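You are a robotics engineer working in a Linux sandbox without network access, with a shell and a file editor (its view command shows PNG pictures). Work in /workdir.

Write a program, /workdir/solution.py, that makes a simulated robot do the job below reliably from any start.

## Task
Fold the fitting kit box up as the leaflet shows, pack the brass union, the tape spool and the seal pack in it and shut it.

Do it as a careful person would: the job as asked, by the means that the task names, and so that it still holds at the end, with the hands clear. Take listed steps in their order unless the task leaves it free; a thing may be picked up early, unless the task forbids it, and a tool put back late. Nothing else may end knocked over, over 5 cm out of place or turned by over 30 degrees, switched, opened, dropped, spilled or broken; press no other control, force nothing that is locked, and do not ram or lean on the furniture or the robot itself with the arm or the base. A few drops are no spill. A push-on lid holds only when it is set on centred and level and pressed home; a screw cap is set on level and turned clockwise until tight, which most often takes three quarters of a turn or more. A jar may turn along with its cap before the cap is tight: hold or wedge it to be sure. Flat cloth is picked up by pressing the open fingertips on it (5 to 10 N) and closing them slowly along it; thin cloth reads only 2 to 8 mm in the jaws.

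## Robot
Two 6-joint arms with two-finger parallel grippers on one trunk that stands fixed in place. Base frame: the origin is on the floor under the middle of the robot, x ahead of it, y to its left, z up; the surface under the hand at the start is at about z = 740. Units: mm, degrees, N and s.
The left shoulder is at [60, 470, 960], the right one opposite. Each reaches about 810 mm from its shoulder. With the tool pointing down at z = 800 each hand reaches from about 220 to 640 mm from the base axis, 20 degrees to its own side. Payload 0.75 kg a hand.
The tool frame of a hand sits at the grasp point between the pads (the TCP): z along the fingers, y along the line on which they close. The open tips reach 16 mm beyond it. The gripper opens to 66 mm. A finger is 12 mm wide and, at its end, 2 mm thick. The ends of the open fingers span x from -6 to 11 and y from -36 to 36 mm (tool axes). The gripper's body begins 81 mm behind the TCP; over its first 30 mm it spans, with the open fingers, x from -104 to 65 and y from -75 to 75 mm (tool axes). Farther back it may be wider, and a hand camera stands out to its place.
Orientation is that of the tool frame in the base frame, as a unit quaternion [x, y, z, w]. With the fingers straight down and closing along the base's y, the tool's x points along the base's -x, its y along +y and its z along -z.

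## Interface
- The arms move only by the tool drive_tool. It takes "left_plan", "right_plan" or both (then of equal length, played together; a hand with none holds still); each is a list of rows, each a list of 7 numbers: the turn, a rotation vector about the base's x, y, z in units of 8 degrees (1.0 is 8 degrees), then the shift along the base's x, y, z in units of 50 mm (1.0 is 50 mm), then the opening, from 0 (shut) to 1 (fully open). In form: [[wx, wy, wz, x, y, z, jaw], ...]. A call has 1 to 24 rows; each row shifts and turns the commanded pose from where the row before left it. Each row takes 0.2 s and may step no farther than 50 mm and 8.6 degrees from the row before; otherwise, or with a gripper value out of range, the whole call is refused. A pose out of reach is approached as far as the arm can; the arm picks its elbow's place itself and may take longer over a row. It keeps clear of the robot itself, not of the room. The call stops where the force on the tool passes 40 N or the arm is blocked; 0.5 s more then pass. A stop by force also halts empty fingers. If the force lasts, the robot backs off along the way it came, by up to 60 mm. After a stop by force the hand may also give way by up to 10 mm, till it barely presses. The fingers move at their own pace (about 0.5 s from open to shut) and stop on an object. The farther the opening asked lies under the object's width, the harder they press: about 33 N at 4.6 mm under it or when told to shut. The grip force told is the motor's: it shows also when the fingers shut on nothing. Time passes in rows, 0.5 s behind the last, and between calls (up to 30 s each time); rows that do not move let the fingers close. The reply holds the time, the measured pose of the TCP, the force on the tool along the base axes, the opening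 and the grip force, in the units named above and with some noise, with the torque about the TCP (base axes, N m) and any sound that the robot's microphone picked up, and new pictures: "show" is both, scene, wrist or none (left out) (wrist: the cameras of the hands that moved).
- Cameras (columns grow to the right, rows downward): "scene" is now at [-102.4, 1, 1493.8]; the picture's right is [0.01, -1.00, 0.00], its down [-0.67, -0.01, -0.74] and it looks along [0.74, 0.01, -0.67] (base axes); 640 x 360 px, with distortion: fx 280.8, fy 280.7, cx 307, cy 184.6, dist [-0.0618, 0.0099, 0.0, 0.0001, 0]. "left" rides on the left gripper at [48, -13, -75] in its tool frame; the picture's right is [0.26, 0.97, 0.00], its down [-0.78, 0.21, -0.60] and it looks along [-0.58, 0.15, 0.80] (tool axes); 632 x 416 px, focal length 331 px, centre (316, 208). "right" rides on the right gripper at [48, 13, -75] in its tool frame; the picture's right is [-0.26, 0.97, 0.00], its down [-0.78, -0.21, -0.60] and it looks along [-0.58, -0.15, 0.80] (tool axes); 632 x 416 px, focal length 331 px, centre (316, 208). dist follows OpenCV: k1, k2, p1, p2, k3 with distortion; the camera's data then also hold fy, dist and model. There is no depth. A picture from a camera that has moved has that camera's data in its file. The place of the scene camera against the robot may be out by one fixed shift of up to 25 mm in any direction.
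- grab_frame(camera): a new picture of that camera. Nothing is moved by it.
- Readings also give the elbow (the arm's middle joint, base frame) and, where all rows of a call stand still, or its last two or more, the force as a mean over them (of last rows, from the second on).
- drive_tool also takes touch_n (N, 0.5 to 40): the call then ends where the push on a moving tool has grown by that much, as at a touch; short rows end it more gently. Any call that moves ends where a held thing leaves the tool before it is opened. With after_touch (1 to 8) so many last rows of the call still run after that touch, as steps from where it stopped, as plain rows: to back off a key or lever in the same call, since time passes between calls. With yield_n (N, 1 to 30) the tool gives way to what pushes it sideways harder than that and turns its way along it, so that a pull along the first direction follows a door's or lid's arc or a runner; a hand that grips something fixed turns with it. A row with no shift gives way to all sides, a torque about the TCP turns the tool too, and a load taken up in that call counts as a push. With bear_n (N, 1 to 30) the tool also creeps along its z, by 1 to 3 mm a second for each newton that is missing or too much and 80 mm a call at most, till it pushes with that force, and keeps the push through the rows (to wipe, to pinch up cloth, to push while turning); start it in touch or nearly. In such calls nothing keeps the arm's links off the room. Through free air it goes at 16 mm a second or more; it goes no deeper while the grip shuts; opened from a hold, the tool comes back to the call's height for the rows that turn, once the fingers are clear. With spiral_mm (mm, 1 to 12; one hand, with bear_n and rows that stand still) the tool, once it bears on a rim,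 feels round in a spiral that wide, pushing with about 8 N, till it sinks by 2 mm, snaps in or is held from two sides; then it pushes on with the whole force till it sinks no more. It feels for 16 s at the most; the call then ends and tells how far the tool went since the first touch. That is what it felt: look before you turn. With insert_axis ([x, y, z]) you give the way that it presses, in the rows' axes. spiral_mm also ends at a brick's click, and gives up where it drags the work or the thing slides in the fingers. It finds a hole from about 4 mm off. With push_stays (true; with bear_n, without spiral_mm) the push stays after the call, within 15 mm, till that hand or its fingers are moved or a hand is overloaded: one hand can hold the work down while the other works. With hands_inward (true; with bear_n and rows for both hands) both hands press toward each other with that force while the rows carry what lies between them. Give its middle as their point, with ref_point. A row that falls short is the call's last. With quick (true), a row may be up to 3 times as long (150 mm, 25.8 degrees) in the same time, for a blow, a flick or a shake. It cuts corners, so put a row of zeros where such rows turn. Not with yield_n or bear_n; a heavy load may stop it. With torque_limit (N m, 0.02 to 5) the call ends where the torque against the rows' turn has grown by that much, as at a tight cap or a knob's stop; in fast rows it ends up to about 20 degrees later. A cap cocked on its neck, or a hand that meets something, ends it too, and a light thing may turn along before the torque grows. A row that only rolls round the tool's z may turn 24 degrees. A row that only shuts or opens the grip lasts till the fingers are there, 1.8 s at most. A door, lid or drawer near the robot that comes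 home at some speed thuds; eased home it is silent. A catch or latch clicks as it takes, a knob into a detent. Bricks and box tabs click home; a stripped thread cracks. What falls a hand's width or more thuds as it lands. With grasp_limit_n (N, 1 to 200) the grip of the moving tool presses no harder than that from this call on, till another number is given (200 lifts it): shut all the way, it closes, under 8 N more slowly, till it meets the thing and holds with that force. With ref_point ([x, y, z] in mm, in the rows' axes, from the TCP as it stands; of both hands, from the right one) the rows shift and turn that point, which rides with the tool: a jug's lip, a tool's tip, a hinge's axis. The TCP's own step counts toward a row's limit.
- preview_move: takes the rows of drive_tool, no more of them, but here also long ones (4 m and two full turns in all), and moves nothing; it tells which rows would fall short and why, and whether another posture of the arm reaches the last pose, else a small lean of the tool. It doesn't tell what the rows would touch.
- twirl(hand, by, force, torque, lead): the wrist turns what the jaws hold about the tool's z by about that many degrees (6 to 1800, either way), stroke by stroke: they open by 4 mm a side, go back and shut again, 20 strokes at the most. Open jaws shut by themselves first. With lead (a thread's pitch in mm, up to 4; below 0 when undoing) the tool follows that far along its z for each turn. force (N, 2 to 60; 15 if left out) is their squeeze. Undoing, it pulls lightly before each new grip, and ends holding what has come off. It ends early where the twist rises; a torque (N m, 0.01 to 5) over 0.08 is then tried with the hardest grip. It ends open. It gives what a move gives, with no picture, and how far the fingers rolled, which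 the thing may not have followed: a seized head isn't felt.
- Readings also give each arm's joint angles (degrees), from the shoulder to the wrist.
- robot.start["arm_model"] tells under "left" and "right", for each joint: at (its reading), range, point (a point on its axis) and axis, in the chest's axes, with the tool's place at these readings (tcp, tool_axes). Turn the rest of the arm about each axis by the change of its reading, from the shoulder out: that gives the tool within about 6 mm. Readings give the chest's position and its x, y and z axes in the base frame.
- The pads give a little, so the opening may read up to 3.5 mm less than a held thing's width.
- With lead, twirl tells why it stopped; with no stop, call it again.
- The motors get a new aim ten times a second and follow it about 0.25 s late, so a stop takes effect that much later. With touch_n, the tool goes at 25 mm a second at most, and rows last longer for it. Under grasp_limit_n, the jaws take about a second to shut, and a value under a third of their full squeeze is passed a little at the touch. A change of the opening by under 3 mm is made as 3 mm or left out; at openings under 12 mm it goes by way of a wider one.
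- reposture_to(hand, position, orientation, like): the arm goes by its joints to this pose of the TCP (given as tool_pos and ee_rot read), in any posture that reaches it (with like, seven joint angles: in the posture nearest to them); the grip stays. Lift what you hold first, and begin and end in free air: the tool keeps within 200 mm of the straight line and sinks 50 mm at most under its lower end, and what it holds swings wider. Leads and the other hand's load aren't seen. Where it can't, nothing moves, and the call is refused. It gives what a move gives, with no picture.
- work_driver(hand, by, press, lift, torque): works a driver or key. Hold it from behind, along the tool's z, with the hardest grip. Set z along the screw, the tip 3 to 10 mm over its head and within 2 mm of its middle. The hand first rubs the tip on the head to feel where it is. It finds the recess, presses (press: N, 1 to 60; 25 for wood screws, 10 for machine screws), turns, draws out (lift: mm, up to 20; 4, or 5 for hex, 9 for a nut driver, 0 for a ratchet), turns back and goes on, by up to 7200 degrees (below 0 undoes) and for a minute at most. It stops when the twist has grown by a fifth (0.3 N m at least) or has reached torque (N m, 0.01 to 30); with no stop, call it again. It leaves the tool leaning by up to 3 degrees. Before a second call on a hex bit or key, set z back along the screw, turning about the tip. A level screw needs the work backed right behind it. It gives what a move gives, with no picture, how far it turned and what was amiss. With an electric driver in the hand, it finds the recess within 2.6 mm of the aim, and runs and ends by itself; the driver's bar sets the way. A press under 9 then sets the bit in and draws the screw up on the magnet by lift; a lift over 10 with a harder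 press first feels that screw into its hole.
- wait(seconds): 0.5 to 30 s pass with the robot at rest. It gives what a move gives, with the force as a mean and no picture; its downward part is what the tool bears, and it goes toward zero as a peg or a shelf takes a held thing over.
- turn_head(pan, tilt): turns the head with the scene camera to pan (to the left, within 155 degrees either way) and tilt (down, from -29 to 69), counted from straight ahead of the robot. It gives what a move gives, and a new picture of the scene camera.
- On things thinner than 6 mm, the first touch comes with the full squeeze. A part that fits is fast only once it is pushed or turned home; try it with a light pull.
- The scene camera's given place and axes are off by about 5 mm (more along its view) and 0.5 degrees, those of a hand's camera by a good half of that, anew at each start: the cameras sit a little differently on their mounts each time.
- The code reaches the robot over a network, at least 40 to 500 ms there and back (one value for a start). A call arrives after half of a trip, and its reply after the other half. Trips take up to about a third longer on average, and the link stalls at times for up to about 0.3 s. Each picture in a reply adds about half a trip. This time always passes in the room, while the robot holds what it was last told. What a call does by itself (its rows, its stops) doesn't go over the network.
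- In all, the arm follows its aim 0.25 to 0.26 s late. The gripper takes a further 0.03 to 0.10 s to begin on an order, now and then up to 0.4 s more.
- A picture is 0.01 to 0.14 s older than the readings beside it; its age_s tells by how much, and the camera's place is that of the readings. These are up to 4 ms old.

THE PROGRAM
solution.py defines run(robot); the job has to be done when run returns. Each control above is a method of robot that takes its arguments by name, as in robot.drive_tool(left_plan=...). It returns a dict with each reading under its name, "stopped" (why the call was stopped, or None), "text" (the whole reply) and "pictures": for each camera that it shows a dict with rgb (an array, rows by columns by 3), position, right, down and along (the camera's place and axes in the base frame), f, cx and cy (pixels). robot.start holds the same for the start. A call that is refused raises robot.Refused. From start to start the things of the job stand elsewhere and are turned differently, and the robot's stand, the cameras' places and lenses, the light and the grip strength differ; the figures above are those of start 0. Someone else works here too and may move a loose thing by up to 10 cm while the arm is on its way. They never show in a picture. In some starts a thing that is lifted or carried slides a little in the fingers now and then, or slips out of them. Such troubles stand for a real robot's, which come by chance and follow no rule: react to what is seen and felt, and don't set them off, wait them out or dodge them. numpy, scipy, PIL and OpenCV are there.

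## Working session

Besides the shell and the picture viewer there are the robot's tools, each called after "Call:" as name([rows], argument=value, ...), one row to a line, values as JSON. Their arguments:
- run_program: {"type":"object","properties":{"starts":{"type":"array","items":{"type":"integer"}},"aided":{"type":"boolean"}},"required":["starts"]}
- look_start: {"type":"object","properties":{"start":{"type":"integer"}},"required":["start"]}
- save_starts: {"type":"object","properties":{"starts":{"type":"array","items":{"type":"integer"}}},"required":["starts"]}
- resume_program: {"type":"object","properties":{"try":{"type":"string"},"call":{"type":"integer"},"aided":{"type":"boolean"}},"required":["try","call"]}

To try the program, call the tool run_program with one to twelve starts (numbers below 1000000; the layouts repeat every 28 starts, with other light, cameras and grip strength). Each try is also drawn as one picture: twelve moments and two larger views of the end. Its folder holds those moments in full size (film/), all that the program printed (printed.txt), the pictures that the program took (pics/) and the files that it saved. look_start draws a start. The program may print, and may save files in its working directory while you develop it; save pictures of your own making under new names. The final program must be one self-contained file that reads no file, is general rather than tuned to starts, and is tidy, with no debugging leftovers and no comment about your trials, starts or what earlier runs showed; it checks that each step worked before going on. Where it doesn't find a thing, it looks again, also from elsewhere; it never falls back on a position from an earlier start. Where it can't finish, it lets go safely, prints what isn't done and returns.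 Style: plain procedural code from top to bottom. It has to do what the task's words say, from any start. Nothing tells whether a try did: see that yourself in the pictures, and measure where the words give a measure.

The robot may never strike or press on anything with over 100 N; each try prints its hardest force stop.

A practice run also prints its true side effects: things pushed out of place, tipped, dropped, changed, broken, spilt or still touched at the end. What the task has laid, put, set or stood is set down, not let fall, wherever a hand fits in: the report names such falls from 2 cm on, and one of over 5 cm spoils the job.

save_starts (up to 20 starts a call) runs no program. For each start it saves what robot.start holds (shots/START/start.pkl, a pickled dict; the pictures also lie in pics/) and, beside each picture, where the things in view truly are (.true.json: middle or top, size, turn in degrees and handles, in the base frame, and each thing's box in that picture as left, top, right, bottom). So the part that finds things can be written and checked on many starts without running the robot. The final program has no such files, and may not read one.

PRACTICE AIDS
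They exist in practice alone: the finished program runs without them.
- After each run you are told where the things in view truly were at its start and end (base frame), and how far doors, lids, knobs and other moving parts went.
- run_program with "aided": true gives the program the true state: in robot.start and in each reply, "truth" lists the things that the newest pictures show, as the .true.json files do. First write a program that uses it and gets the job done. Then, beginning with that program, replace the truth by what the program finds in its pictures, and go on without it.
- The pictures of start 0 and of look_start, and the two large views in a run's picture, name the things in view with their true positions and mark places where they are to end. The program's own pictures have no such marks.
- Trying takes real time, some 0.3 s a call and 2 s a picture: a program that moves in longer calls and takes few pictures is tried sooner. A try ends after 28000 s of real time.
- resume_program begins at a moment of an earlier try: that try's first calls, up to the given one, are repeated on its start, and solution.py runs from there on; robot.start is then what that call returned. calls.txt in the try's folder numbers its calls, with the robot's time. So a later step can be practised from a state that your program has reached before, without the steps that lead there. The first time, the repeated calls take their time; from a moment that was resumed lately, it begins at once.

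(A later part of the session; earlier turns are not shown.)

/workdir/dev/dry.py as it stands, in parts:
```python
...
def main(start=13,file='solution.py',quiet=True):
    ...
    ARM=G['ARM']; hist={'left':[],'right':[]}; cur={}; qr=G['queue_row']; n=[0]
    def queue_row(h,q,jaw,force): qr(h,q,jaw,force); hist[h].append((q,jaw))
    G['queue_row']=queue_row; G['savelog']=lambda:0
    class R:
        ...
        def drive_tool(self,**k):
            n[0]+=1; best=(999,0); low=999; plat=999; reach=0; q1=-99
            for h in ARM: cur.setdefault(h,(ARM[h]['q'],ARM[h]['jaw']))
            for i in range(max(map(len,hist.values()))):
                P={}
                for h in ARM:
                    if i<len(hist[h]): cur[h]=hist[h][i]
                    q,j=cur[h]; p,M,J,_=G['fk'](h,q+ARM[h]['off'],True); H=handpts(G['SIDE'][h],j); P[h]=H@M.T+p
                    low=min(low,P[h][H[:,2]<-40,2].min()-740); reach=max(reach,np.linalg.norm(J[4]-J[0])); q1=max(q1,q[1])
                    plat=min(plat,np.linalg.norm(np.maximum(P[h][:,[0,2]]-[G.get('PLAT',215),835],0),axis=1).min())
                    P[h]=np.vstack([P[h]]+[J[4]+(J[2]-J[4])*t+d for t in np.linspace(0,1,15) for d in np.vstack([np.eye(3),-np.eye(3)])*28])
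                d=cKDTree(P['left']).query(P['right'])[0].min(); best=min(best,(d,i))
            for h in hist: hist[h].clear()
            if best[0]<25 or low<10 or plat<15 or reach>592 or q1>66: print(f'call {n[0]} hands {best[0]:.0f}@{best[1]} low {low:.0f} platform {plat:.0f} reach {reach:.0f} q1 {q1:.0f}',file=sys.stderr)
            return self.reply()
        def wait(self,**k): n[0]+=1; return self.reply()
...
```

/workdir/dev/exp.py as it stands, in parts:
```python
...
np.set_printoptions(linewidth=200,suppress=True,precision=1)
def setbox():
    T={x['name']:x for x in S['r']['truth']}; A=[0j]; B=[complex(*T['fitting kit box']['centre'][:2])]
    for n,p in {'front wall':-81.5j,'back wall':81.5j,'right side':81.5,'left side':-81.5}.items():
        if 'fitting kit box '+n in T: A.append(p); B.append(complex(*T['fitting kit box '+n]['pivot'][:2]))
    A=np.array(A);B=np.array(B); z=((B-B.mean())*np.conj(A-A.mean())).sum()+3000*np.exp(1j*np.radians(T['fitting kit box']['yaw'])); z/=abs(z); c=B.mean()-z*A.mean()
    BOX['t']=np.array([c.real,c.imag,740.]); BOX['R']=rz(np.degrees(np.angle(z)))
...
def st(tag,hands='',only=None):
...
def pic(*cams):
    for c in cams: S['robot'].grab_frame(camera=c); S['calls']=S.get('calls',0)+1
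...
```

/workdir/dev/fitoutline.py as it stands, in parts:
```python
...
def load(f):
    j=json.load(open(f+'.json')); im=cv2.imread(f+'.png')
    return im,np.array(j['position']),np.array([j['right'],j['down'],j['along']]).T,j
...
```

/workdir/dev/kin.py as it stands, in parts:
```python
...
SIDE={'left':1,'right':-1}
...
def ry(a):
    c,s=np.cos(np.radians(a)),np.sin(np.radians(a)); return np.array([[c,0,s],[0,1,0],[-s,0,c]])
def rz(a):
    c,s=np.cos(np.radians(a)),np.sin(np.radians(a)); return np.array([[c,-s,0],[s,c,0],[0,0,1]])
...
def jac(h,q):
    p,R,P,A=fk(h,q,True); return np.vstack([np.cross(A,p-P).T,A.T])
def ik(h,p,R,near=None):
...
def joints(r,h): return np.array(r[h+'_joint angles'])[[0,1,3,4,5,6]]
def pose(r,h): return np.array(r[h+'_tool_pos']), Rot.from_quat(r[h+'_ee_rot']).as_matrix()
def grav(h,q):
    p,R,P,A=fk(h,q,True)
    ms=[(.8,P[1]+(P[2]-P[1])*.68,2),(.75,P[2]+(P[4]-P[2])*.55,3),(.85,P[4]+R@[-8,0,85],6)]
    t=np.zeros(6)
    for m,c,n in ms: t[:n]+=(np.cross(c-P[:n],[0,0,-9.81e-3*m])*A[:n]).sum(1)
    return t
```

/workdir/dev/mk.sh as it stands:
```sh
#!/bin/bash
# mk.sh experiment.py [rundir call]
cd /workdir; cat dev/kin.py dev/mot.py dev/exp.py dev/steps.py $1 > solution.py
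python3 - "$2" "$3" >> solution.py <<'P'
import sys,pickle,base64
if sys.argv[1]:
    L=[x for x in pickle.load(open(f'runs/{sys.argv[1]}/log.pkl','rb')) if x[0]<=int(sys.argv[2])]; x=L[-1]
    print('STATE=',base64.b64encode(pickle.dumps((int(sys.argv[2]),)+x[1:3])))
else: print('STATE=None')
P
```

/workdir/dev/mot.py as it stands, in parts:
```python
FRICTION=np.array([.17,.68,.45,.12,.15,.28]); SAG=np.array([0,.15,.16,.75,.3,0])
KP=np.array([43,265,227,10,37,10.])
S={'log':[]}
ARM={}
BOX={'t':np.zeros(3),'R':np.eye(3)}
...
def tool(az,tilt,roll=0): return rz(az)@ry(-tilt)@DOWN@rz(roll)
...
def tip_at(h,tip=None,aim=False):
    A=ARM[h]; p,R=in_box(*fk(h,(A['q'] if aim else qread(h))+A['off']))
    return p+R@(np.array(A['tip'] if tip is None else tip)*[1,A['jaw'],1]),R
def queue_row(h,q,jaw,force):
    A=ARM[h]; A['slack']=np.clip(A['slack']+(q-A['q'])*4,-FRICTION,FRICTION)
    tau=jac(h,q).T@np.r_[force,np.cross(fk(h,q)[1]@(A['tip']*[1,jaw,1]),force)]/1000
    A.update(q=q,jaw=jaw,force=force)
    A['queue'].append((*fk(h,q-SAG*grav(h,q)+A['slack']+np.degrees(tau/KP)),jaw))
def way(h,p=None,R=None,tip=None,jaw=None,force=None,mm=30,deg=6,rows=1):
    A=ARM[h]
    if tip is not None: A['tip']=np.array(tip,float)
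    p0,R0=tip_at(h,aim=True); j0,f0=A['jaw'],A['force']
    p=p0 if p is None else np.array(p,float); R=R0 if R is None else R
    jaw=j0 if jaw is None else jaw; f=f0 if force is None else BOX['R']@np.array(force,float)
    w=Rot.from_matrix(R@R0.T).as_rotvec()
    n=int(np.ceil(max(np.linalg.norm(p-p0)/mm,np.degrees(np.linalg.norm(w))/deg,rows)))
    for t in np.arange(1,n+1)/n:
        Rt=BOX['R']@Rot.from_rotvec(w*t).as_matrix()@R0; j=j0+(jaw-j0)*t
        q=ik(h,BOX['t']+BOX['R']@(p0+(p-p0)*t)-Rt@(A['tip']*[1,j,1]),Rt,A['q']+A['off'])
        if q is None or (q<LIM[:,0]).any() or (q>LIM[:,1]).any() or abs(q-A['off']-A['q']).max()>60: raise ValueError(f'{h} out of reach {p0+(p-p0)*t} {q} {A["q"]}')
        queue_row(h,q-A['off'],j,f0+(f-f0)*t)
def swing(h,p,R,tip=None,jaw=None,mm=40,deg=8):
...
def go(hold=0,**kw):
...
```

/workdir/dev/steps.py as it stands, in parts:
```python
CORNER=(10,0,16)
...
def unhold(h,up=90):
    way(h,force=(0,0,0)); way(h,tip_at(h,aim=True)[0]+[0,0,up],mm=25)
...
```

```bash
cd /workdir && cat > tmp/kp2.py <<'E'
import sys,pickle,glob; sys.path.insert(0,'dev')
from kin import *
np.set_printoptions(linewidth=200,suppress=True,precision=2)
for f,h,sl in [('009_start13','left',slice(3,20)),('010_start13','left',slice(2,14)),('009_start13','right',slice(0,9)),('010_start13','right',slice(1,9))]:
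    L=pickle.load(open(f'runs/{f}/log.pkl','rb')); print(f,h)
    for r,A in L[sl]:
            q=ik(h,*pose(r,h),joints(r,h)); qc=ik(h,*A[h]['cmd'],q)
            t=jac(h,q).T@np.r_[r[h+'_wrist_force'],np.array(r[h+'_wrist_torque'])*1000]/1000
            print('d',q-qc,'tau',t,'ff',A[h]['push'].round(0),'q4 %.0f'%q[4])
E
python3 tmp/kp2.py
```

```text
009_start13 left
d [-0.3   0.5   0.4  -0.81 -0.17  0.83] tau [ 0.12 -1.15 -0.84  0.13 -0.23  0.14] ff [0. 0. 0.] q4 12
d [ 0.21  0.47  1.17 -1.32 -0.48  0.95] tau [-0.54 -1.17  0.81 -0.03  0.59 -0.03] ff [0. 0. 0.] q4 7
d [ 0.67  0.44  1.13 -0.21 -0.38  0.03] tau [ 0.89 -1.41  2.02  0.15  0.6   0.05] ff [0. 0. 0.] q4 7
d [ 2.96  0.58  1.1  -1.35 -0.69  1.45] tau [ 3.39 -3.34  0.87  0.31 -0.22  0.13] ff [4. 1. 0.] q4 7
d [ 5.66  0.67  1.1  -0.79 -0.76  1.75] tau [ 7.61 -2.05  2.45  0.69 -0.44  0.26] ff [8. 2. 0.] q4 7
d [ 5.59  2.31  0.96  1.51 -0.73 -0.38] tau [ 6.52  2.76  1.43  0.73 -0.94  0.37] ff [8. 2. 1.] q4 7
d [ 5.65  2.46  0.77 -0.17 -0.66  1.39] tau [ 7.6   2.84  0.33  0.67 -1.53  0.27] ff [8. 2. 1.] q4 8
d [ 5.64  2.42  0.78 -0.09 -0.77  1.33] tau [ 7.49  2.55  0.8   0.68 -1.22  0.26] ff [8. 2. 0.] q4 8
d [ 5.51  2.27  0.86  1.23 -0.62  0.05] tau [ 7.05  3.34  1.35  0.73 -0.85  0.28] ff [ 8.  2. -1.] q4 9
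d [ 5.45  2.26  0.99  0.02 -0.76  0.91] tau [ 6.78  3.08  1.24  0.77 -0.79  0.32] ff [ 7.  2. -1.] q4 9
d [-0.31  1.83  1.08 -0.91 -0.15  1.03] tau [-0.16  3.12  1.96  0.08  0.59  0.04] ff [ 7.  1. -2.] q4 11
d [ 0.18  1.99  1.31 -1.76 -0.48  2.03] tau [0.12 3.2  2.44 0.14 0.74 0.07] ff [ 6.  1. -4.] q4 12
d [-0.19  2.02  0.13  0.06 -0.43 -0.42] tau [-0.54  1.69 -1.42 -0.14 -0.76 -0.06] ff [0. 0. 0.] q4 12
d [-0.11  1.86  0.44 -0.76 -0.46  0.42] tau [ 0.15  0.53 -1.99 -0.11 -0.95 -0.06] ff [0. 0. 0.] q4 12
d [ 0.32  0.65  1.19 -1.11 -0.68  0.6 ] tau [ 0.6  -1.    1.42 -0.02  0.87  0.02] ff [0. 0. 0.] q4 21
d [ 0.23  0.43  0.72  0.64  0.52 -0.87] tau [ 1.05 -2.52  1.1  -0.    1.06  0.01] ff [0. 0. 0.] q4 18
d [ 0.79  0.25  1.17  0.8  -0.57 -0.74] tau [ 1.35 -1.55  1.37  0.04  0.97  0.06] ff [0. 0. 0.] q4 18
010_start13 left
d [ 0.04  0.54  1.01 -0.08 -0.56 -0.19] tau [-0.08  0.32 -0.05  0.02 -0.26 -0.04] ff [0. 0. 0.] q4 92
d [-0.34  0.5  -0.23 -1.12  0.56  1.06] tau [-0.41 -1.9  -1.69  0.2  -0.37  0.06] ff [0. 0. 0.] q4 17
d [ 0.17  0.28  1.07  1.66  0.25 -2.03] tau [ 0.65 -2.73  0.57 -0.01  0.73  0.03] ff [0. 0. 0.] q4 15
d [ 0.64  0.22  1.05  1.92 -0.24 -2.09] tau [ 1.36 -3.1   0.2   0.02  0.74  0.  ] ff [0. 0. 0.] q4 15
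d [ 4.79  0.61  0.91  0.91  2.14 -1.1 ] tau [ 7.72 -1.67  3.15 -0.05  3.89 -0.  ] ff [8. 2. 0.] q4 15
d [-0.54  1.99  0.26  1.72 -0.06 -2.08] tau [-0.63  2.   -0.67 -0.03 -0.55 -0.07] ff [8. 2. 1.] q4 13
d [ 0.2   2.14  0.6   0.78  0.06 -1.12] tau [ 0.22  2.72  1.2  -0.15  0.03 -0.05] ff [ 8.  2. -0.] q4 13
d [ 0.22  2.09  1.06  1.52 -0.17 -2.19] tau [ 0.14  2.68  1.81 -0.2   0.21 -0.05] ff [ 8.  2. -2.] q4 14
d [-0.03  2.01  0.96  0.13  0.   -0.46] tau [ 0.24  2.46  1.49 -0.18  0.19 -0.05] ff [ 7.  1. -2.] q4 16
d [ 0.04  1.93  1.34  1.43 -0.45 -1.79] tau [-0.05  3.23  2.19 -0.25  0.21 -0.03] ff [ 5.  1. -2.] q4 17
d [ 0.23  1.66  1.21  1.11 -0.38 -1.55] tau [ 0.16  2.31  1.97 -0.25  0.34 -0.04] ff [ 3.  1. -1.] q4 19
d [ 0.22  0.68  0.98  0.49 -0.19 -0.98] tau [ 0.34  0.16  2.54 -0.28  0.97 -0.02] ff [2. 0. 1.] q4 20
009_start13 right
d [ 0.41  0.7   0.   -0.6  -0.    0.5 ] tau [ 0.17 -2.2  -1.8   0.27 -0.42  0.02] ff [0. 0. 0.] q4 31
d [ 0.25  0.58  1.22  0.52 -0.08 -0.99] tau [ 0.58 -0.95  1.59 -0.14  1.24 -0.01] ff [0. 0. 0.] q4 27
d [ 0.7  -1.83 -1.16  1.7  -1.21 -0.59] tau [  1.24 -12.49  -7.36   1.26  -1.04   0.05] ff [  0.   0. -22.] q4 28
d [ 0.77 -1.84 -1.21  1.22 -1.22 -0.39] tau [  0.65 -12.03  -7.02   1.06  -1.23   0.02] ff [  0.   0. -22.] q4 28
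d [ 0.75 -1.79 -1.35  1.07 -1.   -0.38] tau [  0.61 -12.37  -7.51   1.13  -1.44   0.02] ff [  0.   0. -22.] q4 28
d [ 0.79 -1.84 -1.23  1.02 -1.23 -0.36] tau [  1.23 -12.11  -7.24   1.1   -1.23  -0.03] ff [  0.   0. -22.] q4 28
d [-0.52 -2.29 -1.58  1.62 -1.98 -0.68] tau [  0.36 -12.16  -7.23   1.05  -1.6    0.01] ff [ -2.  -0. -22.] q4 28
d [-1.76 -2.39 -1.86  1.14 -2.4  -0.78] tau [ -2.49 -13.09  -8.23   0.68  -2.52  -0.11] ff [ -5.  -1. -22.] q4 28
d [-1.78 -2.38 -1.94  1.   -1.95 -0.73] tau [ -2.19 -13.95  -8.65   0.8   -2.52  -0.11] ff [ -5.  -1. -22.] q4 29
010_start13 right
d [ 0.13  0.63  0.89 -0.48  0.19  0.04] tau [ 0.27 -1.7   0.79 -0.09  0.92  0.04] ff [0. 0. 0.] q4 31
d [ 0.67 -1.93 -1.14  2.95  0.16 -1.03] tau [  1.23 -12.55  -7.8    1.99   0.53   0.2 ] ff [  0.   0. -22.] q4 30
d [ 0.79 -2.01 -1.14  2.29 -0.06 -1.42] tau [  1.67 -12.3   -7.16   1.66   0.61   0.01] ff [  0.   0. -22.] q4 29
d [ 0.73 -1.94 -1.3   2.1   0.19 -1.29] tau [  1.64 -12.16  -7.2    1.63   0.53  -0.05] ff [  0.   0. -22.] q4 30
d [ 0.72 -1.95 -1.28  2.12  0.19 -1.31] tau [  1.41 -11.77  -6.79   1.58   0.57   0.01] ff [  0.   0. -22.] q4 30
d [-1.52 -2.67 -2.17  2.63 -0.99 -0.81] tau [ -1.71 -15.67 -10.63   2.11  -1.14  -0.01] ff [ -5.  -1. -22.] q4 30
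d [-1.63 -2.7  -2.2   2.44 -0.96 -0.6 ] tau [ -2.96 -17.37 -12.87   2.38  -1.97  -0.03] ff [ -5.  -1. -22.] q4 30
d [-1.66 -2.72 -2.17  2.45 -0.97 -0.61] tau [ -2.81 -16.3  -11.5    2.15  -1.55  -0.03] ff [ -5.  -1. -22.] q4 30
```

```bash
cd /workdir && sed -i 's/KP=np.array(\[43,265,227,10,37,10.\])/KP=np.array([78,225,220,45,60,10.])/' dev/mot.py && cat > dev/e8.py <<'E'
def main():
    rng=np.random.default_rng(0); h='left'
    for p,R,jaw in (((60,-250,0),tool(120,5),0),((0,-20,3),tool(90,25),0),((100,-240,0),tool(120,0),1)):
        swing(h,np.add(p,[0,0,50]),R,CORNER,jaw); way(h,np.add(p,[0,0,6]),mm=25); way(h,p,force=(0,0,-3),mm=3); way(h,force=(0,0,-18),rows=4); go(3); st('down','l')
        for i in range(12):
            A=ARM[h]; queue_row(h,A['q'],jaw,BOX['R']@np.r_[rng.uniform(-4,4,2),rng.uniform(-24,-14)])
            if jaw: pp,RR,j=A['queue'][-1]; A['queue'][-1]=(pp,RR@rz(rng.uniform(-3,3)),j)
            go(4)
        st('end','l')
        if p[2]==0 and not jaw:
            for f in (4,6,8,10,12,14): way(h,force=(0,f,-10)); go(3); st(f'slide{f}','l')
        unhold(h,50); go()
E
dev/mk.sh dev/e8.py; python3 dev/dry.py
```

```text
dry ok 48 callscall 35 hands 130@0 low 60 platform 4 reach 528 q1 37
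call 36 hands 251@0 low 60 platform 4 reach 528 q1 24
call 37 hands 251@0 low 60 platform 4 reach 528 q1 24
call 38 hands 251@0 low 60 platform 4 reach 528 q1 24
call 39 hands 251@0 low 60 platform 4 reach 528 q1 24
call 40 hands 251@0 low 60 platform 4 reach 528 q1 24
call 41 hands 251@0 low 60 platform 4 reach 528 q1 24
call 42 hands 251@0 low 60 platform 4 reach 528 q1 24
call 43 hands 251@0 low 60 platform 4 reach 528 q1 24
call 44 hands 251@0 low 60 platform 4 reach 528 q1 24
call 45 hands 251@0 low 60 platform 4 reach 528 q1 24
call 46 hands 251@0 low 60 platform 4 reach 528 q1 24
call 47 hands 251@0 low 60 platform 4 reach 528 q1 24
call 48 hands 229@2 low 60 platform 4 reach 528 q1 24
```

Call:
run_program(starts=[13], aided=true)

```text
start 13: the program ran to its end; ended at 91 s after 48 calls; force stops 1, the hardest at 46 N; side effects: none; picture: runs/014_start13/film.png
truly, at the start (base frame, mm): fitting kit box middle [434.0, 18.0, 741.0], turned -168.0 degrees; brass union middle [547.0, 306.0, 752.0], turned -64.0 degrees; fitting kit box inside top [435.0, 16.0, 743.0], turned -168.0 degrees; tape spool middle [466.0, 386.0, 749.0], turned 74.0 degrees; seal pack middle [347.0, -353.0, 751.0], turned 55.0 degrees; fitting kit box right back ear middle [351.0, -109.0, 741.0], turned to 0.0 degrees (shut 90.0, open 0.0); fitting kit box right front ear middle [308.0, 101.0, 741.0], turned to -0.0 degrees (shut 90.0, open 0.0); fitting kit box right lid wing middle [383.0, -210.0, 741.0], turned to 0.0 degrees (shut 90.0, open 0.0); fitting kit box inner wall middle [401.0, 179.0, 741.0], turned to -0.0 degrees (shut 90.0, open 0.0); fitting kit box wall top middle [407.0, 151.0, 741.0], turned to -0.0 degrees (shut 90.0, open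 0.0); fitting kit box right side middle [329.0, -4.0, 741.0], turned to -0.0 degrees (shut 90.0, open 0.0); fitting kit box front wall middle [412.0, 123.0, 741.0], turned to -0.0 degrees (shut 90.0, open 0.0); fitting kit box back wall middle [456.0, -87.0, 741.0], turned to -0.0 degrees (shut 90.0, open 0.0); fitting kit box lid middle [477.0, -187.0, 741.0], turned to 0.0 degrees (shut 90.0, open 0.0); fitting kit box left front ear middle [517.0, 145.0, 741.0], turned to -0.0 degrees (shut 90.0, open 0.0); fitting kit box lid flap middle [497.0, -283.0, 741.0], turned to 0.0 degrees (shut 90.0, open 0.0)
truly, at the end (base frame, mm): fitting kit box middle [436.0, 16.0, 741.0], turned -168.0 degrees; brass union middle [547.0, 306.0, 752.0], turned -64.0 degrees; fitting kit box inside top [436.0, 14.0, 743.0], turned -168.0 degrees; tape spool middle [466.0, 386.0, 749.0], turned 74.0 degrees; seal pack middle [347.0, -353.0, 751.0], turned 55.0 degrees; fitting kit box inner wall middle [402.0, 177.0, 742.0], turned to -0.0 degrees (shut 90.0, open 0.0); fitting kit box right front ear middle [309.0, 99.0, 742.0], turned to 0.0 degrees (shut 90.0, open 0.0); fitting kit box wall top middle [408.0, 149.0, 742.0], turned to -0.0 degrees (shut 90.0, open 0.0); fitting kit box front wall middle [414.0, 121.0, 742.0], turned to 0.0 degrees (shut 90.0, open 0.0); fitting kit box right side middle [331.0, -6.0, 742.0], turned to 0.0 degrees (shut 90.0, open 0.0); fitting kit box left front ear middle [519.0, 143.0, 742.0], turned to 0.0 degrees (shut 90.0, open 0.0); fitting kit box right back ear middle [352.0, -110.0, 742.0], turned to 0.0 degrees (shut 90.0, open 0.0); fitting kit box left side middle [541.0, 37.0, 742.0], turned to 0.0 degrees (shut 90.0, open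 0.0); fitting kit box right lid wing middle [384.0, -212.0, 742.0], turned to 0.0 degrees (shut 90.0, open 0.0); fitting kit box back wall middle [457.0, -89.0, 742.0], turned to 0.0 degrees (shut 90.0, open 0.0); fitting kit box lid middle [478.0, -189.0, 742.0], turned to -0.0 degrees (shut 90.0, open 0.0)
truly, parts that move: fitting kit box right back ear turns from 90 (shut) to 0 (open) degrees: 0 at the start, 0 to 0 on the way, 0 at the end; fitting kit box right front ear turns from 90 (shut) to 0 (open) degrees: -0 at the start, -0 to -0 on the way, 0 at the end; fitting kit box right lid wing turns from 90 (shut) to 0 (open) degrees: 0 at the start, 0 to 0 on the way, 0 at the end; fitting kit box inner wall turns from 90 (shut) to 0 (open) degrees: -0 at the start, -0 to -0 on the way, -0 at the end; fitting kit box wall top turns from 90 (shut) to 0 (open) degrees: -0 at the start, -0 to -0 on the way, -0 at the end; fitting kit box right side turns from 90 (shut) to 0 (open) degrees: -0 at the start, -0 to -0 on the way, 0 at the end; fitting kit box front wall turns from 90 (shut) to 0 (open) degrees: -0 at the start, -0 to -0 on the way, 0 at the end; fitting kit box back wall turns from 90 (shut) to 0 (open) degrees: -0 at the start, -0 to -0 on the way, 0 at the end
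#1 down l:[ 62.1 -250.7 -0.6] e[2 -1 -1] r[0 -0 -0] F[3 -1 30] g0
#13 end l:[ 62. -250.7 -0.6] e[2 -1 -1] r[0 -0 -1] F[3 -3 33] g0
#14 slide4 l:[ 61.9 -250.6 -0.5] e[2 -1 -0] r[0 -0 -1] F[4 -8 26] g0
#15 slide6 l:[ 62. -250.4 -0.5] e[2 -0 -1] r[0 -0 -0] F[3 -10 26] g0
#16 slide8 l:[ 62. -250.4 -0.5] e[2 -0 -1] r[0 -0 -0] F[2 -10 24] g0
#17 slide10 l:[ 62. -250.4 -0.4] e[2 -0 -0] r[0 -0 -0] F[5 -14 26] g0
#18 slide12 l:[ 62. -250.4 -0.4] e[2 -0 -0] r[0 -0 0] F[3 -15 25] g0
#19 slide14 l:[ 62. -250.3 -0.4] e[2 -0 -0] r[0 -0 0] F[3 -16 27] g0
#21 down l:[ 0.4 -24.1 1.8] e[0 -4 -1] r[-0 -0 -0] F[4 -7 25] g0 box[-0 2 1] 0 t0
#33 end l:[ 0.1 -23.8 1.8] e[0 -4 -1] r[-0 -0 -0] F[7 -9 23] g0 box[-1 2 1] 0 t0
#35 down l:[ 100.1 -242.2 -0.4] e[0 -2 -0] r[-0 -0 -0] F[-2 -2 31] g66 box[-1 2 1] 0 t0
STOP stopped in row 3 (left hand): the force on the tool passed its limit at 46 N (the readings are from after the stop); the commanded pose is now the measured one
#47 end l:[ 102.6 -246.1 -0.3] e[2 -1 0] r[-0 -0 2] F[-3 3 8] g66 box[-1 2 1] 0 t0
```

```bash
cd /workdir && cat > tmp/kp.py <<'E'
import sys,pickle,glob; sys.path.insert(0,'dev')
from kin import *
np.set_printoptions(linewidth=200,suppress=True,precision=2)
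L=pickle.load(open('runs/014_start13/log.pkl','rb')); h='left'
for lo,hi in ((1,19),(21,33),(35,42)):
    X=[];Y=[];F=[]
    for n,A,B,r in L:
        if not lo<=n<=hi or r['stopped']: continue
        q=ik(h,*pose(r,h),joints(r,h)); qc=ik(h,*A[h]['cmd'],q)
        t=jac(h,q).T@np.r_[r[h+'_wrist_force'],np.array(r[h+'_wrist_torque'])*1000]/1000
        X.append(np.radians(q-qc)); Y.append(t); F.append(np.r_[A[h]['force'],r[h+'_wrist_force']])
    X=np.array(X);Y=np.array(Y); print(lo,q,grav(h,q)); print(np.array(F)[:5])
    for j in range(6):
        A=np.c_[X[:,j],np.ones(len(X))]; c=np.linalg.lstsq(A,Y[:,j],rcond=None)[0]
        print(j,c,'res',np.std(A@c-Y[:,j]).round(3),'range deg',np.degrees([X[:,j].min(),X[:,j].max()]),'tau',np.array([Y[:,j].min(),Y[:,j].max()]))
E
python3 tmp/kp.py
```

```text
1 [ 39.37  23.66 124.59   2.79  26.67  -6.29] [ 0.    5.77  2.08 -0.01  0.13  0.  ]
[[  0.     0.   -18.    -2.6    0.1   29.5 ]
 [ -1.45   1.58 -23.59  -0.5   -1.5   36.7 ]
 [  4.3   -1.66 -14.87  -8.2    4.    29.3 ]
 [ -0.46  -1.97 -18.56  -1.4    2.1   30.9 ]
 [ -2.89  -3.18 -23.97  -1.1    5.1   35.7 ]]
0 [81.19  0.15] res 0.207 range deg [-1.99  0.64] tau [-2.62  1.21]
1 [212.81  -4.46] res 0.437 range deg [-2.06 -0.17] tau [-12.52  -5.23]
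2 [249.86  -1.71] res 0.558 range deg [-1.03  1.15] tau [-6.95  3.  ]
3 [59.27 -0.2 ] res 0.174 range deg [-0.63  0.66] tau [-0.89  0.42]
4 [81.6   0.72] res 0.214 range deg [-1.22  2.01] tau [-0.98  3.37]
5 [11.47  0.09] res 0.081 range deg [-0.98 -0.14] tau [-0.18  0.14]
21 [ 44.43  46.3   80.96  25.29  34.42 -48.02] [ 0.    8.69  3.26 -0.16  0.22  0.  ]
[[  0.     0.   -18.    -5.     6.6   25.4 ]
 [  0.75  -3.03 -14.66  -7.6   11.7   23.2 ]
 [  1.23  -0.33 -20.78  -3.8    5.3   29.5 ]
 [ -1.     1.12 -20.08  -2.4    4.7   28.3 ]
 [ -3.5    1.5  -17.77   1.7    1.9   25.  ]]
0 [73.37  0.15] res 0.363 range deg [-1.19  0.68] tau [-1.49  1.1 ]
1 [215.68  -5.11] res 0.845 range deg [-3.05 -1.51] tau [-16.23 -10.31]
2 [218.21  -3.2 ] res 1.364 range deg [-1.56  0.02] tau [-9.06 -1.78]
3 [45.27 -0.11] res 0.174 range deg [0.42 1.2 ] tau [0.11 1.25]
4 [92.85  0.47] res 0.565 range deg [-1.18  0.57] tau [-1.65  1.66]
5 [-1.13  0.02] res 0.071 range deg [-0.92 -0.11] tau [-0.06  0.21]
35 [ 45.88  23.99 123.93   0.48  32.1    0.45] [ 0.    5.76  2.04 -0.    0.07  0.  ]
[[  0.     0.   -18.     2.     2.3   30.6 ]
 [  1.21  -3.46 -19.    -4.3    9.3   31.9 ]
 [ -0.13  -4.07 -14.51  -2.6    8.7   29.6 ]
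 [ -2.02  -0.4  -18.71   1.     0.3   28.6 ]
 [  1.05  -1.7  -16.89  -3.4    3.2   31.4 ]]
0 [79.3   0.16] res 0.225 range deg [-1.07 -0.05] tau [-1.15  0.26]
1 [143.73  -5.97] res 0.27 range deg [-1.53 -0.92] tau [-9.99 -8.31]
2 [210.79  -1.96] res 0.811 range deg [-0.63  0.43] tau [-4.62 -0.53]
3 [53.24 -0.15] res 0.194 range deg [-0.27  0.46] tau [-0.58  0.33]
4 [113.2    0.13] res 0.177 range deg [-0.01  1.05] tau [0.06 2.27]
5 [25.9   0.29] res 0.115 range deg [-1.22  1.24] tau [-0.25  0.75]
```

```bash
cd /workdir && sed -i 's/KP=np.array(\[78,225,220,45,60,10.\])/KP=np.array([78,220,230,52,88,20.])/' dev/mot.py && python3 - <<'E'
s=open('/workdir/dev/dry.py').read()
s=s.replace("q1=-99","q1=-99; q4=999").replace("q1=max(q1,q[1])","q1=max(q1,q[1]); q4=min(q4,abs(q[4]))").replace("or q1>66:","or q1>66 or q4<15:").replace("q1 {q1:.0f}'","q1 {q1:.0f} q4 {q4:.0f}'")
open('/workdir/dev/dry.py','w').write(s)
s=open('/workdir/dev/mot.py').read()
s=s.replace("def way(h,p=None,R=None,tip=None,jaw=None,force=None,mm=30,deg=6,rows=1):","def way(h,p=None,R=None,tip=None,jaw=None,force=None,mm=30,deg=6,rows=1,grip=None):")
s=s.replace("queue_row(h,q-A['off'],j,f0+(f-f0)*t)","queue_row(h,q-A['off'],j,f0+(f-f0)*t,grip)").replace("def queue_row(h,q,jaw,force):","def queue_row(h,q,jaw,force,grip=None):").replace("np.degrees(tau/KP)),jaw))","np.degrees(tau/KP)),jaw if grip is None else grip))")
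open('/workdir/dev/mot.py','w').write(s)
s=open('/workdir/dev/dry.py').read()
s=s.replace("def queue_row(h,q,jaw,force): qr(h,q,jaw,force);","def queue_row(h,q,jaw,*a): qr(h,q,jaw,*a);")
open('/workdir/dev/dry.py','w').write(s)
E
cat > dev/steps.py <<'E'
CORNER=(10,0,16)
PRESS=18
def cs(a): return np.cos(np.radians(a)),np.sin(np.radians(a))
def sync():
    n=max(len(A['queue']) for A in ARM.values())
    for h,A in ARM.items():
        if A['queue']: A['queue']+=[A['queue'][-1]]*(n-len(A['queue']))
def hold(h,p,R,press=PRESS,up=80):
    swing(h,np.add(p,[0,0,up]),R,CORNER,0); way(h,np.add(p,[0,0,8]),mm=25); way(h,p,force=(0,0,-2),mm=3); way(h,force=(0,0,-press),rows=3)
def unhold(h,up=90):
    way(h,force=(0,0,0),rows=2); way(h,tip_at(h,aim=True)[0]+[0,0,up],mm=25)
def drag(x,y,yaw):
    spots={'left':((0,-110,3),tool(115,8)),'right':((0,110,3),tool(-115,8))}
    for h in SIDE: hold(h,*spots[h],press=7)
    go(); st('down','lr')
    t0=BOX['t'].copy(); a0=np.degrees(np.arctan2(BOX['R'][1,0],BOX['R'][0,0])); da=(yaw-a0+180)%360-180; d=np.array([x,y,740])-t0
    n=int(max(np.linalg.norm(d)/10,abs(da)/3))+1
    for t in np.arange(1,n+1)/n:
        BOX.update(t=t0+d*t,R=rz(a0+da*t))
        for h in SIDE:
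            v=spots[h][0]-tip_at(h,aim=True)[0]; way(h,*spots[h],force=v/np.linalg.norm(v)*3+[0,0,-7],mm=99,deg=99)
    go(); st('dragged','lr')
    for h in SIDE: unhold(h)
    go(); st('up')
def pinch_lift(m):
    R=tool(90,12); sg=np.sign(R[0,1])*m; I=(10,-33*sg,16); O=(10,33*sg,16); R0=ry(m*3)@R; h='left'
    swing(h,(m*72,0,70),R0,I,1); way(h,(m*72,0,10),mm=25); way(h,(m*72,0,2.5),force=(0,0,-2),mm=3); way(h,force=(0,0,-PRESS),rows=3); go(); st('down','l'); print(tip_at(h,O)[0])
    way(h,rows=3,grip=0); go(grasp_limit_n=10); st('pinch','l'); print(S['r']['left_grip_force'])
    for th in (5,10,15,20,28):
        ARM[h]['jaw']=S['r']['left_grip_width']/66
        if ARM[h]['jaw']<.5: break
        way(h,(m*72,0,2.5),ry(m*(3-th))@R,deg=3,grip=0); go(); st(f'th{th}','l')
    way(h,jaw=1,grip=1,rows=2); unhold(h); go(grasp_limit_n=200); st('rel')
def side_edge(m,a,y=-10):
    c,s=cs(a); r=51 if a<=90 else 38
    return np.array([m*(81.5+r*c+1.5*s),y,1.5+r*s-1.5*c-(np.interp(a,[0,10,40,90],[0,0,2,13]) if a<=90 else 0)])
def side_step(m,a,F=12,N=3,mm=4):
    c,s=cs(a); H=np.interp(a,[15,35,60,90],[F,F*.65,N*1.3,N]); V=N*c if a>90 else 0
    if a>90: H=N*s
    way('left',side_edge(m,a),force=(-m*H,0,V),mm=mm); n=len(ARM['left']['queue'])-len(ARM['right']['queue']); way('right',force=(m*H*.7,0,-PRESS),rows=n)
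def side_start(m,F=12):
    R=ry(-m*3)@tool(90,15,180); T=(0,33*m*np.sign(R[0,1]),16)
    swing('left',(m*140,-10,70),R,T,1); way('left',(m*139,-10,8),mm=25); way('left',(m*138,-10,0),force=(0,0,-3),mm=3); go(1); st('down','l')
    way('left',(m*131,-10,0),force=(-m*5,0,-3),mm=3); way('right',force=(m*3,0,-PRESS),rows=3); go(); st('in','l')
    way('left',force=(-m*F,0,-2),rows=2); way('right',force=(m*F*.7,0,-PRESS),rows=2); go(); st('push','l')
def side_back(m):
    way('left',(m*118,-10,32),force=(0,0,0),mm=12); way('right',force=(0,0,-PRESS),rows=2); go(); st('back','l')
E
cat > dev/e7.py <<'E'
def main():
    drag(395,-30,180); pic('scene'); setbox()
    if S['r']['time_s']==0: BOX.update(t=np.array([395,-30,740.]),R=rz(180))
    swing('right',(0,200,200),tool(-126,20),jaw=0); go()
    pinch_lift(-1)
    swing('left',(120,-60,100),tool(90,15),CORNER); go()
    hold('right',(-40,15,3),tool(-115,30)); go(); st('hold','r')
    m=1; side_start(m)
    for a in (10,20,30,45,60,75,90): side_step(m,a); go(); st(f'a{a}','l')
    side_back(m)
    side_step(m,90,mm=10); go(); wait(8); st('waited','l'); side_back(m)
    for top in (105,120,135):
        side_step(m,90,mm=10); side_step(m,top); go(); st(f'a{top}','l')
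        if top==135: pic('left','scene')
        side_back(m)
    wait(20); st('later')
E
dev/mk.sh dev/e7.py; python3 dev/dry.py
```

```text
call 1 hands 17@17 low 59 platform 118 reach 538 q1 51 q4 43
call 2 hands 17@1 low 59 platform 99 reach 521 q1 49 q4 41
call 3 hands 17@4 low 59 platform 99 reach 503 q1 44 q4 41
Traceback (most recent call last):
  File "/workdir/dev/dry.py", line 48, in <module>
    if __name__=='__main__': main(int(sys.argv[1]) if len(sys.argv)>1 else 13)
                             ~~~~^^^^^^^^^^^^^^^^^^^^^^^^^^^^^^^^^^^^^^^^^^^^^
  File "/workdir/dev/dry.py", line 46, in main
    with contextlib.redirect_stdout(io.StringIO() if quiet else sys.stdout): G['run'](R())
                                                                             ~~~~~~~~^^^^^
  File "solution.py", line 144, in run
    try: main()
         ~~~~^^
  File "solution.py", line 197, in main
    pinch_lift(-1)
    ~~~~~~~~~~^^^^
  File "solution.py", line 172, in pinch_lift
    swing(h,(m*72,0,70),R0,I,1); way(h,(m*72,0,10),mm=25); way(h,(m*72,0,2.5),force=(0,0,-2),mm=3); way(h,force=(0,0,-PRESS),rows=3); go(); st('down','l'); print(tip_at(h,O)[0])
    ~~~~~^^^^^^^^^^^^^^^^^^^^^^
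  File "solution.py", line 81, in swing
    if q1 is None: raise ValueError(f'{h} out of reach {p}')
                   ^^^^^^^^^^^^^^^^^^^^^^^^^^^^^^^^^^^^^^^^^
ValueError: left out of reach (-72, 0, 70)
```

```bash
cd /workdir && sed -i "s/^def setbox():/def setbox():\n    if S.get('calls') and S['r']['time_s']==0: return/" dev/exp.py && sed -i "s/drag(395,-30,180)/drag(385,40,180)/; /if S\['r'\]\['time_s'\]==0/d" dev/e7.py && sed -i "s/(0,-110,3),tool(115,8)/(0,-120,3),tool(115,10)/; s/(0,110,3),tool(-115,8)/(0,120,3),tool(-115,10)/" dev/steps.py && dev/mk.sh dev/e7.py; python3 dev/dry.py
```

```text
dry ok 39 callscall 6 hands 117@4 low 52 platform 145 reach 595 q1 67 q4 52
call 7 hands 140@0 low 52 platform 194 reach 592 q1 67 q4 52
call 16 hands 8@24 low 44 platform 0 reach 519 q1 51 q4 28
call 18 hands 13@2 low 44 platform 0 reach 519 q1 51 q4 28
call 19 hands 13@0 low 44 platform 2 reach 519 q1 51 q4 28
call 20 hands 8@2 low 44 platform 1 reach 519 q1 51 q4 28
call 21 hands 5@2 low 44 platform 5 reach 519 q1 51 q4 28
call 22 hands 2@2 low 44 platform 13 reach 519 q1 51 q4 28
call 23 hands 2@0 low 44 platform 23 reach 519 q1 51 q4 28
call 24 hands 2@0 low 44 platform 33 reach 519 q1 51 q4 28
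call 25 hands 3@1 low 44 platform 42 reach 519 q1 51 q4 28
call 26 hands 1@3 low 44 platform 52 reach 519 q1 51 q4 28
call 27 hands 2@2 low 44 platform 29 reach 519 q1 51 q4 28
call 28 hands 1@2 low 44 platform 36 reach 519 q1 51 q4 28
call 30 hands 2@2 low 44 platform 29 reach 519 q1 51 q4 28
call 31 hands 1@5 low 44 platform 36 reach 519 q1 51 q4 28
call 32 hands 1@0 low 44 platform 29 reach 519 q1 51 q4 28
call 33 hands 1@2 low 44 platform 36 reach 519 q1 51 q4 28
call 34 hands 2@0 low 44 platform 29 reach 519 q1 51 q4 28
call 35 hands 1@2 low 44 platform 36 reach 519 q1 51 q4 28
call 38 hands 1@2 low 44 platform 29 reach 519 q1 51 q4 28
```

```bash
cd /workdir && cat > tmp/plat.py <<'E'
import pickle,numpy as np,cv2,json,sys
def proj(p,P):
    c=(np.array(P,float)-p['position'])@np.array([p['right'],p['down'],p['along']]).T
    K=np.array([[p['f'],0,p['cx']],[0,p.get('fy',p['f']),p['cy']],[0,0,1]])
    return cv2.projectPoints(c.reshape(-1,1,3),np.zeros(3),np.zeros(3),K,np.array(p.get('dist',[0]*5),float))[0][:,0]
def ray(p,u):
    K=np.array([[p['f'],0,p['cx']],[0,p.get('fy',p['f']),p['cy']],[0,0,1]])
    x=cv2.undistortPoints(np.array(u,float).reshape(-1,1,2),K,np.array(p.get('dist',[0]*5),float))[:,0]
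    return np.c_[x,np.ones(len(x))]@np.array([p['right'],p['down'],p['along']])
def rect(p,z,x=(100,800),y=(600,-600),s=1):
    X,Y=np.meshgrid(np.arange(x[1],x[0],-s),np.arange(y[0],y[1],-s),indexing='ij')
    u=proj(p,np.stack([X,Y,X*0+z],-1).reshape(-1,3)).reshape(*X.shape,2).astype('f4')-.5
    return cv2.remap(p['rgb'],u[...,0],u[...,1],cv2.INTER_CUBIC)
if __name__=='__main__':
    for s in range(0,28):
        p=pickle.load(open(f'shots/{s}/start.pkl','rb'))['pictures']['scene']
        out=[]
        for z,lo,hi in ((833,120,300),(740,220,340)):
            im=rect(p,z,(lo,hi),(300,-300)).astype('f4').mean(2); g=np.median(np.diff(im,axis=0),axis=1)
            k=np.argsort(-abs(g)); best=[]
            for i in k:
                if all(abs(i-j)>7 for j in best): best.append(i)
                if len(best)==3: break
            out.append([(int(hi-i),int(g[i])) for i in best])
        print(s,out)
E
python3 tmp/plat.py
```

```text
0 [[(208, -29), (180, 13), (198, 8)], [(252, -25), (240, 7), (222, 1)]]
1 [[(181, -6), (252, 0), (189, 0)], [(227, -6), (235, 0), (310, 0)]]
2 [[(189, -20), (178, 10), (167, 4)], [(237, -18), (225, 9), (312, 0)]]
3 [[(200, -18), (190, 12), (170, 2)], [(243, -16), (232, 9), (277, 0)]]
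4 [[(192, -18), (181, 7), (168, 6)], [(239, -16), (227, 6), (247, 1)]]
5 [[(235, -12), (224, 5), (163, 3)], [(283, -10), (270, 5), (339, 0)]]
6 [[(171, -7), (250, 0), (263, 0)], [(222, -1), (317, 0), (309, 0)]]
7 [[(175, -6), (261, 0), (219, 0)], [(222, -4), (320, 0), (328, 0)]]
8 [[(255, -19), (244, 11), (184, 6)], [(305, -16), (293, 9), (224, 5)]]
9 [[(198, -21), (188, 7), (171, 7)], [(244, -19), (232, 6), (269, 0)]]
10 [[(244, -23), (171, 8), (233, 7)], [(292, -21), (280, 5), (300, 1)]]
11 [[(205, -16), (195, 10), (180, 2)], [(253, -14), (241, 8), (223, 2)]]
12 [[(185, -22), (175, 8), (160, 6)], [(230, -20), (222, 0), (238, 0)]]
13 [[(193, -18), (182, 13), (167, 5)], [(238, -16), (226, 11), (315, 0)]]
14 [[(234, -17), (221, 10), (167, 4)], [(286, -14), (272, 8), (331, 0)]]
15 [[(192, -20), (166, 7), (181, 6)], [(238, -16), (225, 5), (294, 1)]]
16 [[(172, -11), (277, 0), (263, 0)], [(340, 0), (332, 0), (324, 0)]]
17 [[(246, -21), (177, 9), (236, 8)], [(295, -19), (283, 6), (339, 0)]]
18 [[(207, -24), (179, 10), (197, 9)], [(251, -21), (239, 7), (222, 2)]]
19 [[(230, -10), (219, 3), (163, 1)], [(280, -6), (268, 2), (260, 0)]]
20 [[(244, -17), (233, 9), (174, 4)], [(294, -15), (281, 7), (340, 0)]]
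21 [[(203, -18), (194, 16), (175, -1)], [(246, -16), (235, 14), (292, 0)]]
22 [[(193, -27), (182, 15), (171, 6)], [(243, -23), (230, 13), (320, 0)]]
23 [[(193, -14), (182, 7), (169, 1)], [(240, -12), (228, 6), (261, 0)]]
24 [[(198, -20), (187, 9), (174, 4)], [(247, -17), (234, 8), (222, 1)]]
25 [[(240, -20), (228, 8), (167, 7)], [(288, -18), (275, 7), (296, 1)]]
26 [[(208, -14), (197, 6), (183, 4)], [(256, -13), (244, 5), (227, 4)]]
27 [[(206, -18), (195, 8), (183, 4)], [(255, -17), (242, 7), (229, 4)]]
```

```bash
cd /workdir && sed -i "s/G.get('PLAT',215)/180/" dev/dry.py && python3 - <<'E'
s=open('/workdir/dev/steps.py').read()
s=s.replace("swing(h,np.add(p,[0,0,up]),R,CORNER,0)","swing(h,np.add(p,[0,0,up]),R,low(R),0)").replace("def sync():","def low(R,y=0): return (10 if R[2,0]<0 else 0,y,16)\ndef sync():")
s=s.replace(",-10,",",-20,").replace("y=-10","y=-20")
open('/workdir/dev/steps.py','w').write(s)
s=open('/workdir/dev/e7.py').read()
s=s.replace("hold('right',(-40,15,3),tool(-115,30))","hold('right',(-45,25,3),tool(-90,20,180))").replace("swing('right',(0,200,200),tool(-126,20),jaw=0)","swing('right',(0,200,150),tool(-90,20,180),jaw=0)").replace("(120,-60,100),tool(90,15),CORNER","(120,-60,100),tool(90,15,180),CORNER")
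open('/workdir/dev/e7.py','w').write(s)
E
dev/mk.sh dev/e7.py; python3 dev/dry.py
```

```text
dry ok 38 callscall 6 hands 111@5 low 52 platform 174 reach 595 q1 67 q4 52
call 7 hands 130@0 low 52 platform 187 reach 592 q1 67 q4 52
call 23 hands 24@2 low 54 platform 60 reach 553 q1 57 q4 39
call 24 hands 22@2 low 54 platform 70 reach 553 q1 57 q4 40
call 25 hands 21@3 low 54 platform 82 reach 553 q1 57 q4 42
call 26 hands 20@0 low 54 platform 56 reach 553 q1 57 q4 38
call 27 hands 20@1 low 54 platform 64 reach 553 q1 57 q4 39
call 29 hands 20@0 low 54 platform 56 reach 553 q1 57 q4 38
call 30 hands 17@6 low 54 platform 64 reach 553 q1 57 q4 39
call 31 hands 19@1 low 54 platform 56 reach 553 q1 57 q4 38
call 32 hands 15@8 low 54 platform 64 reach 553 q1 57 q4 39
call 33 hands 17@0 low 54 platform 56 reach 553 q1 57 q4 38
call 34 hands 10@11 low 54 platform 64 reach 553 q1 57 q4 39
call 37 hands 12@0 low 54 platform 56 reach 553 q1 57 q4 38
```

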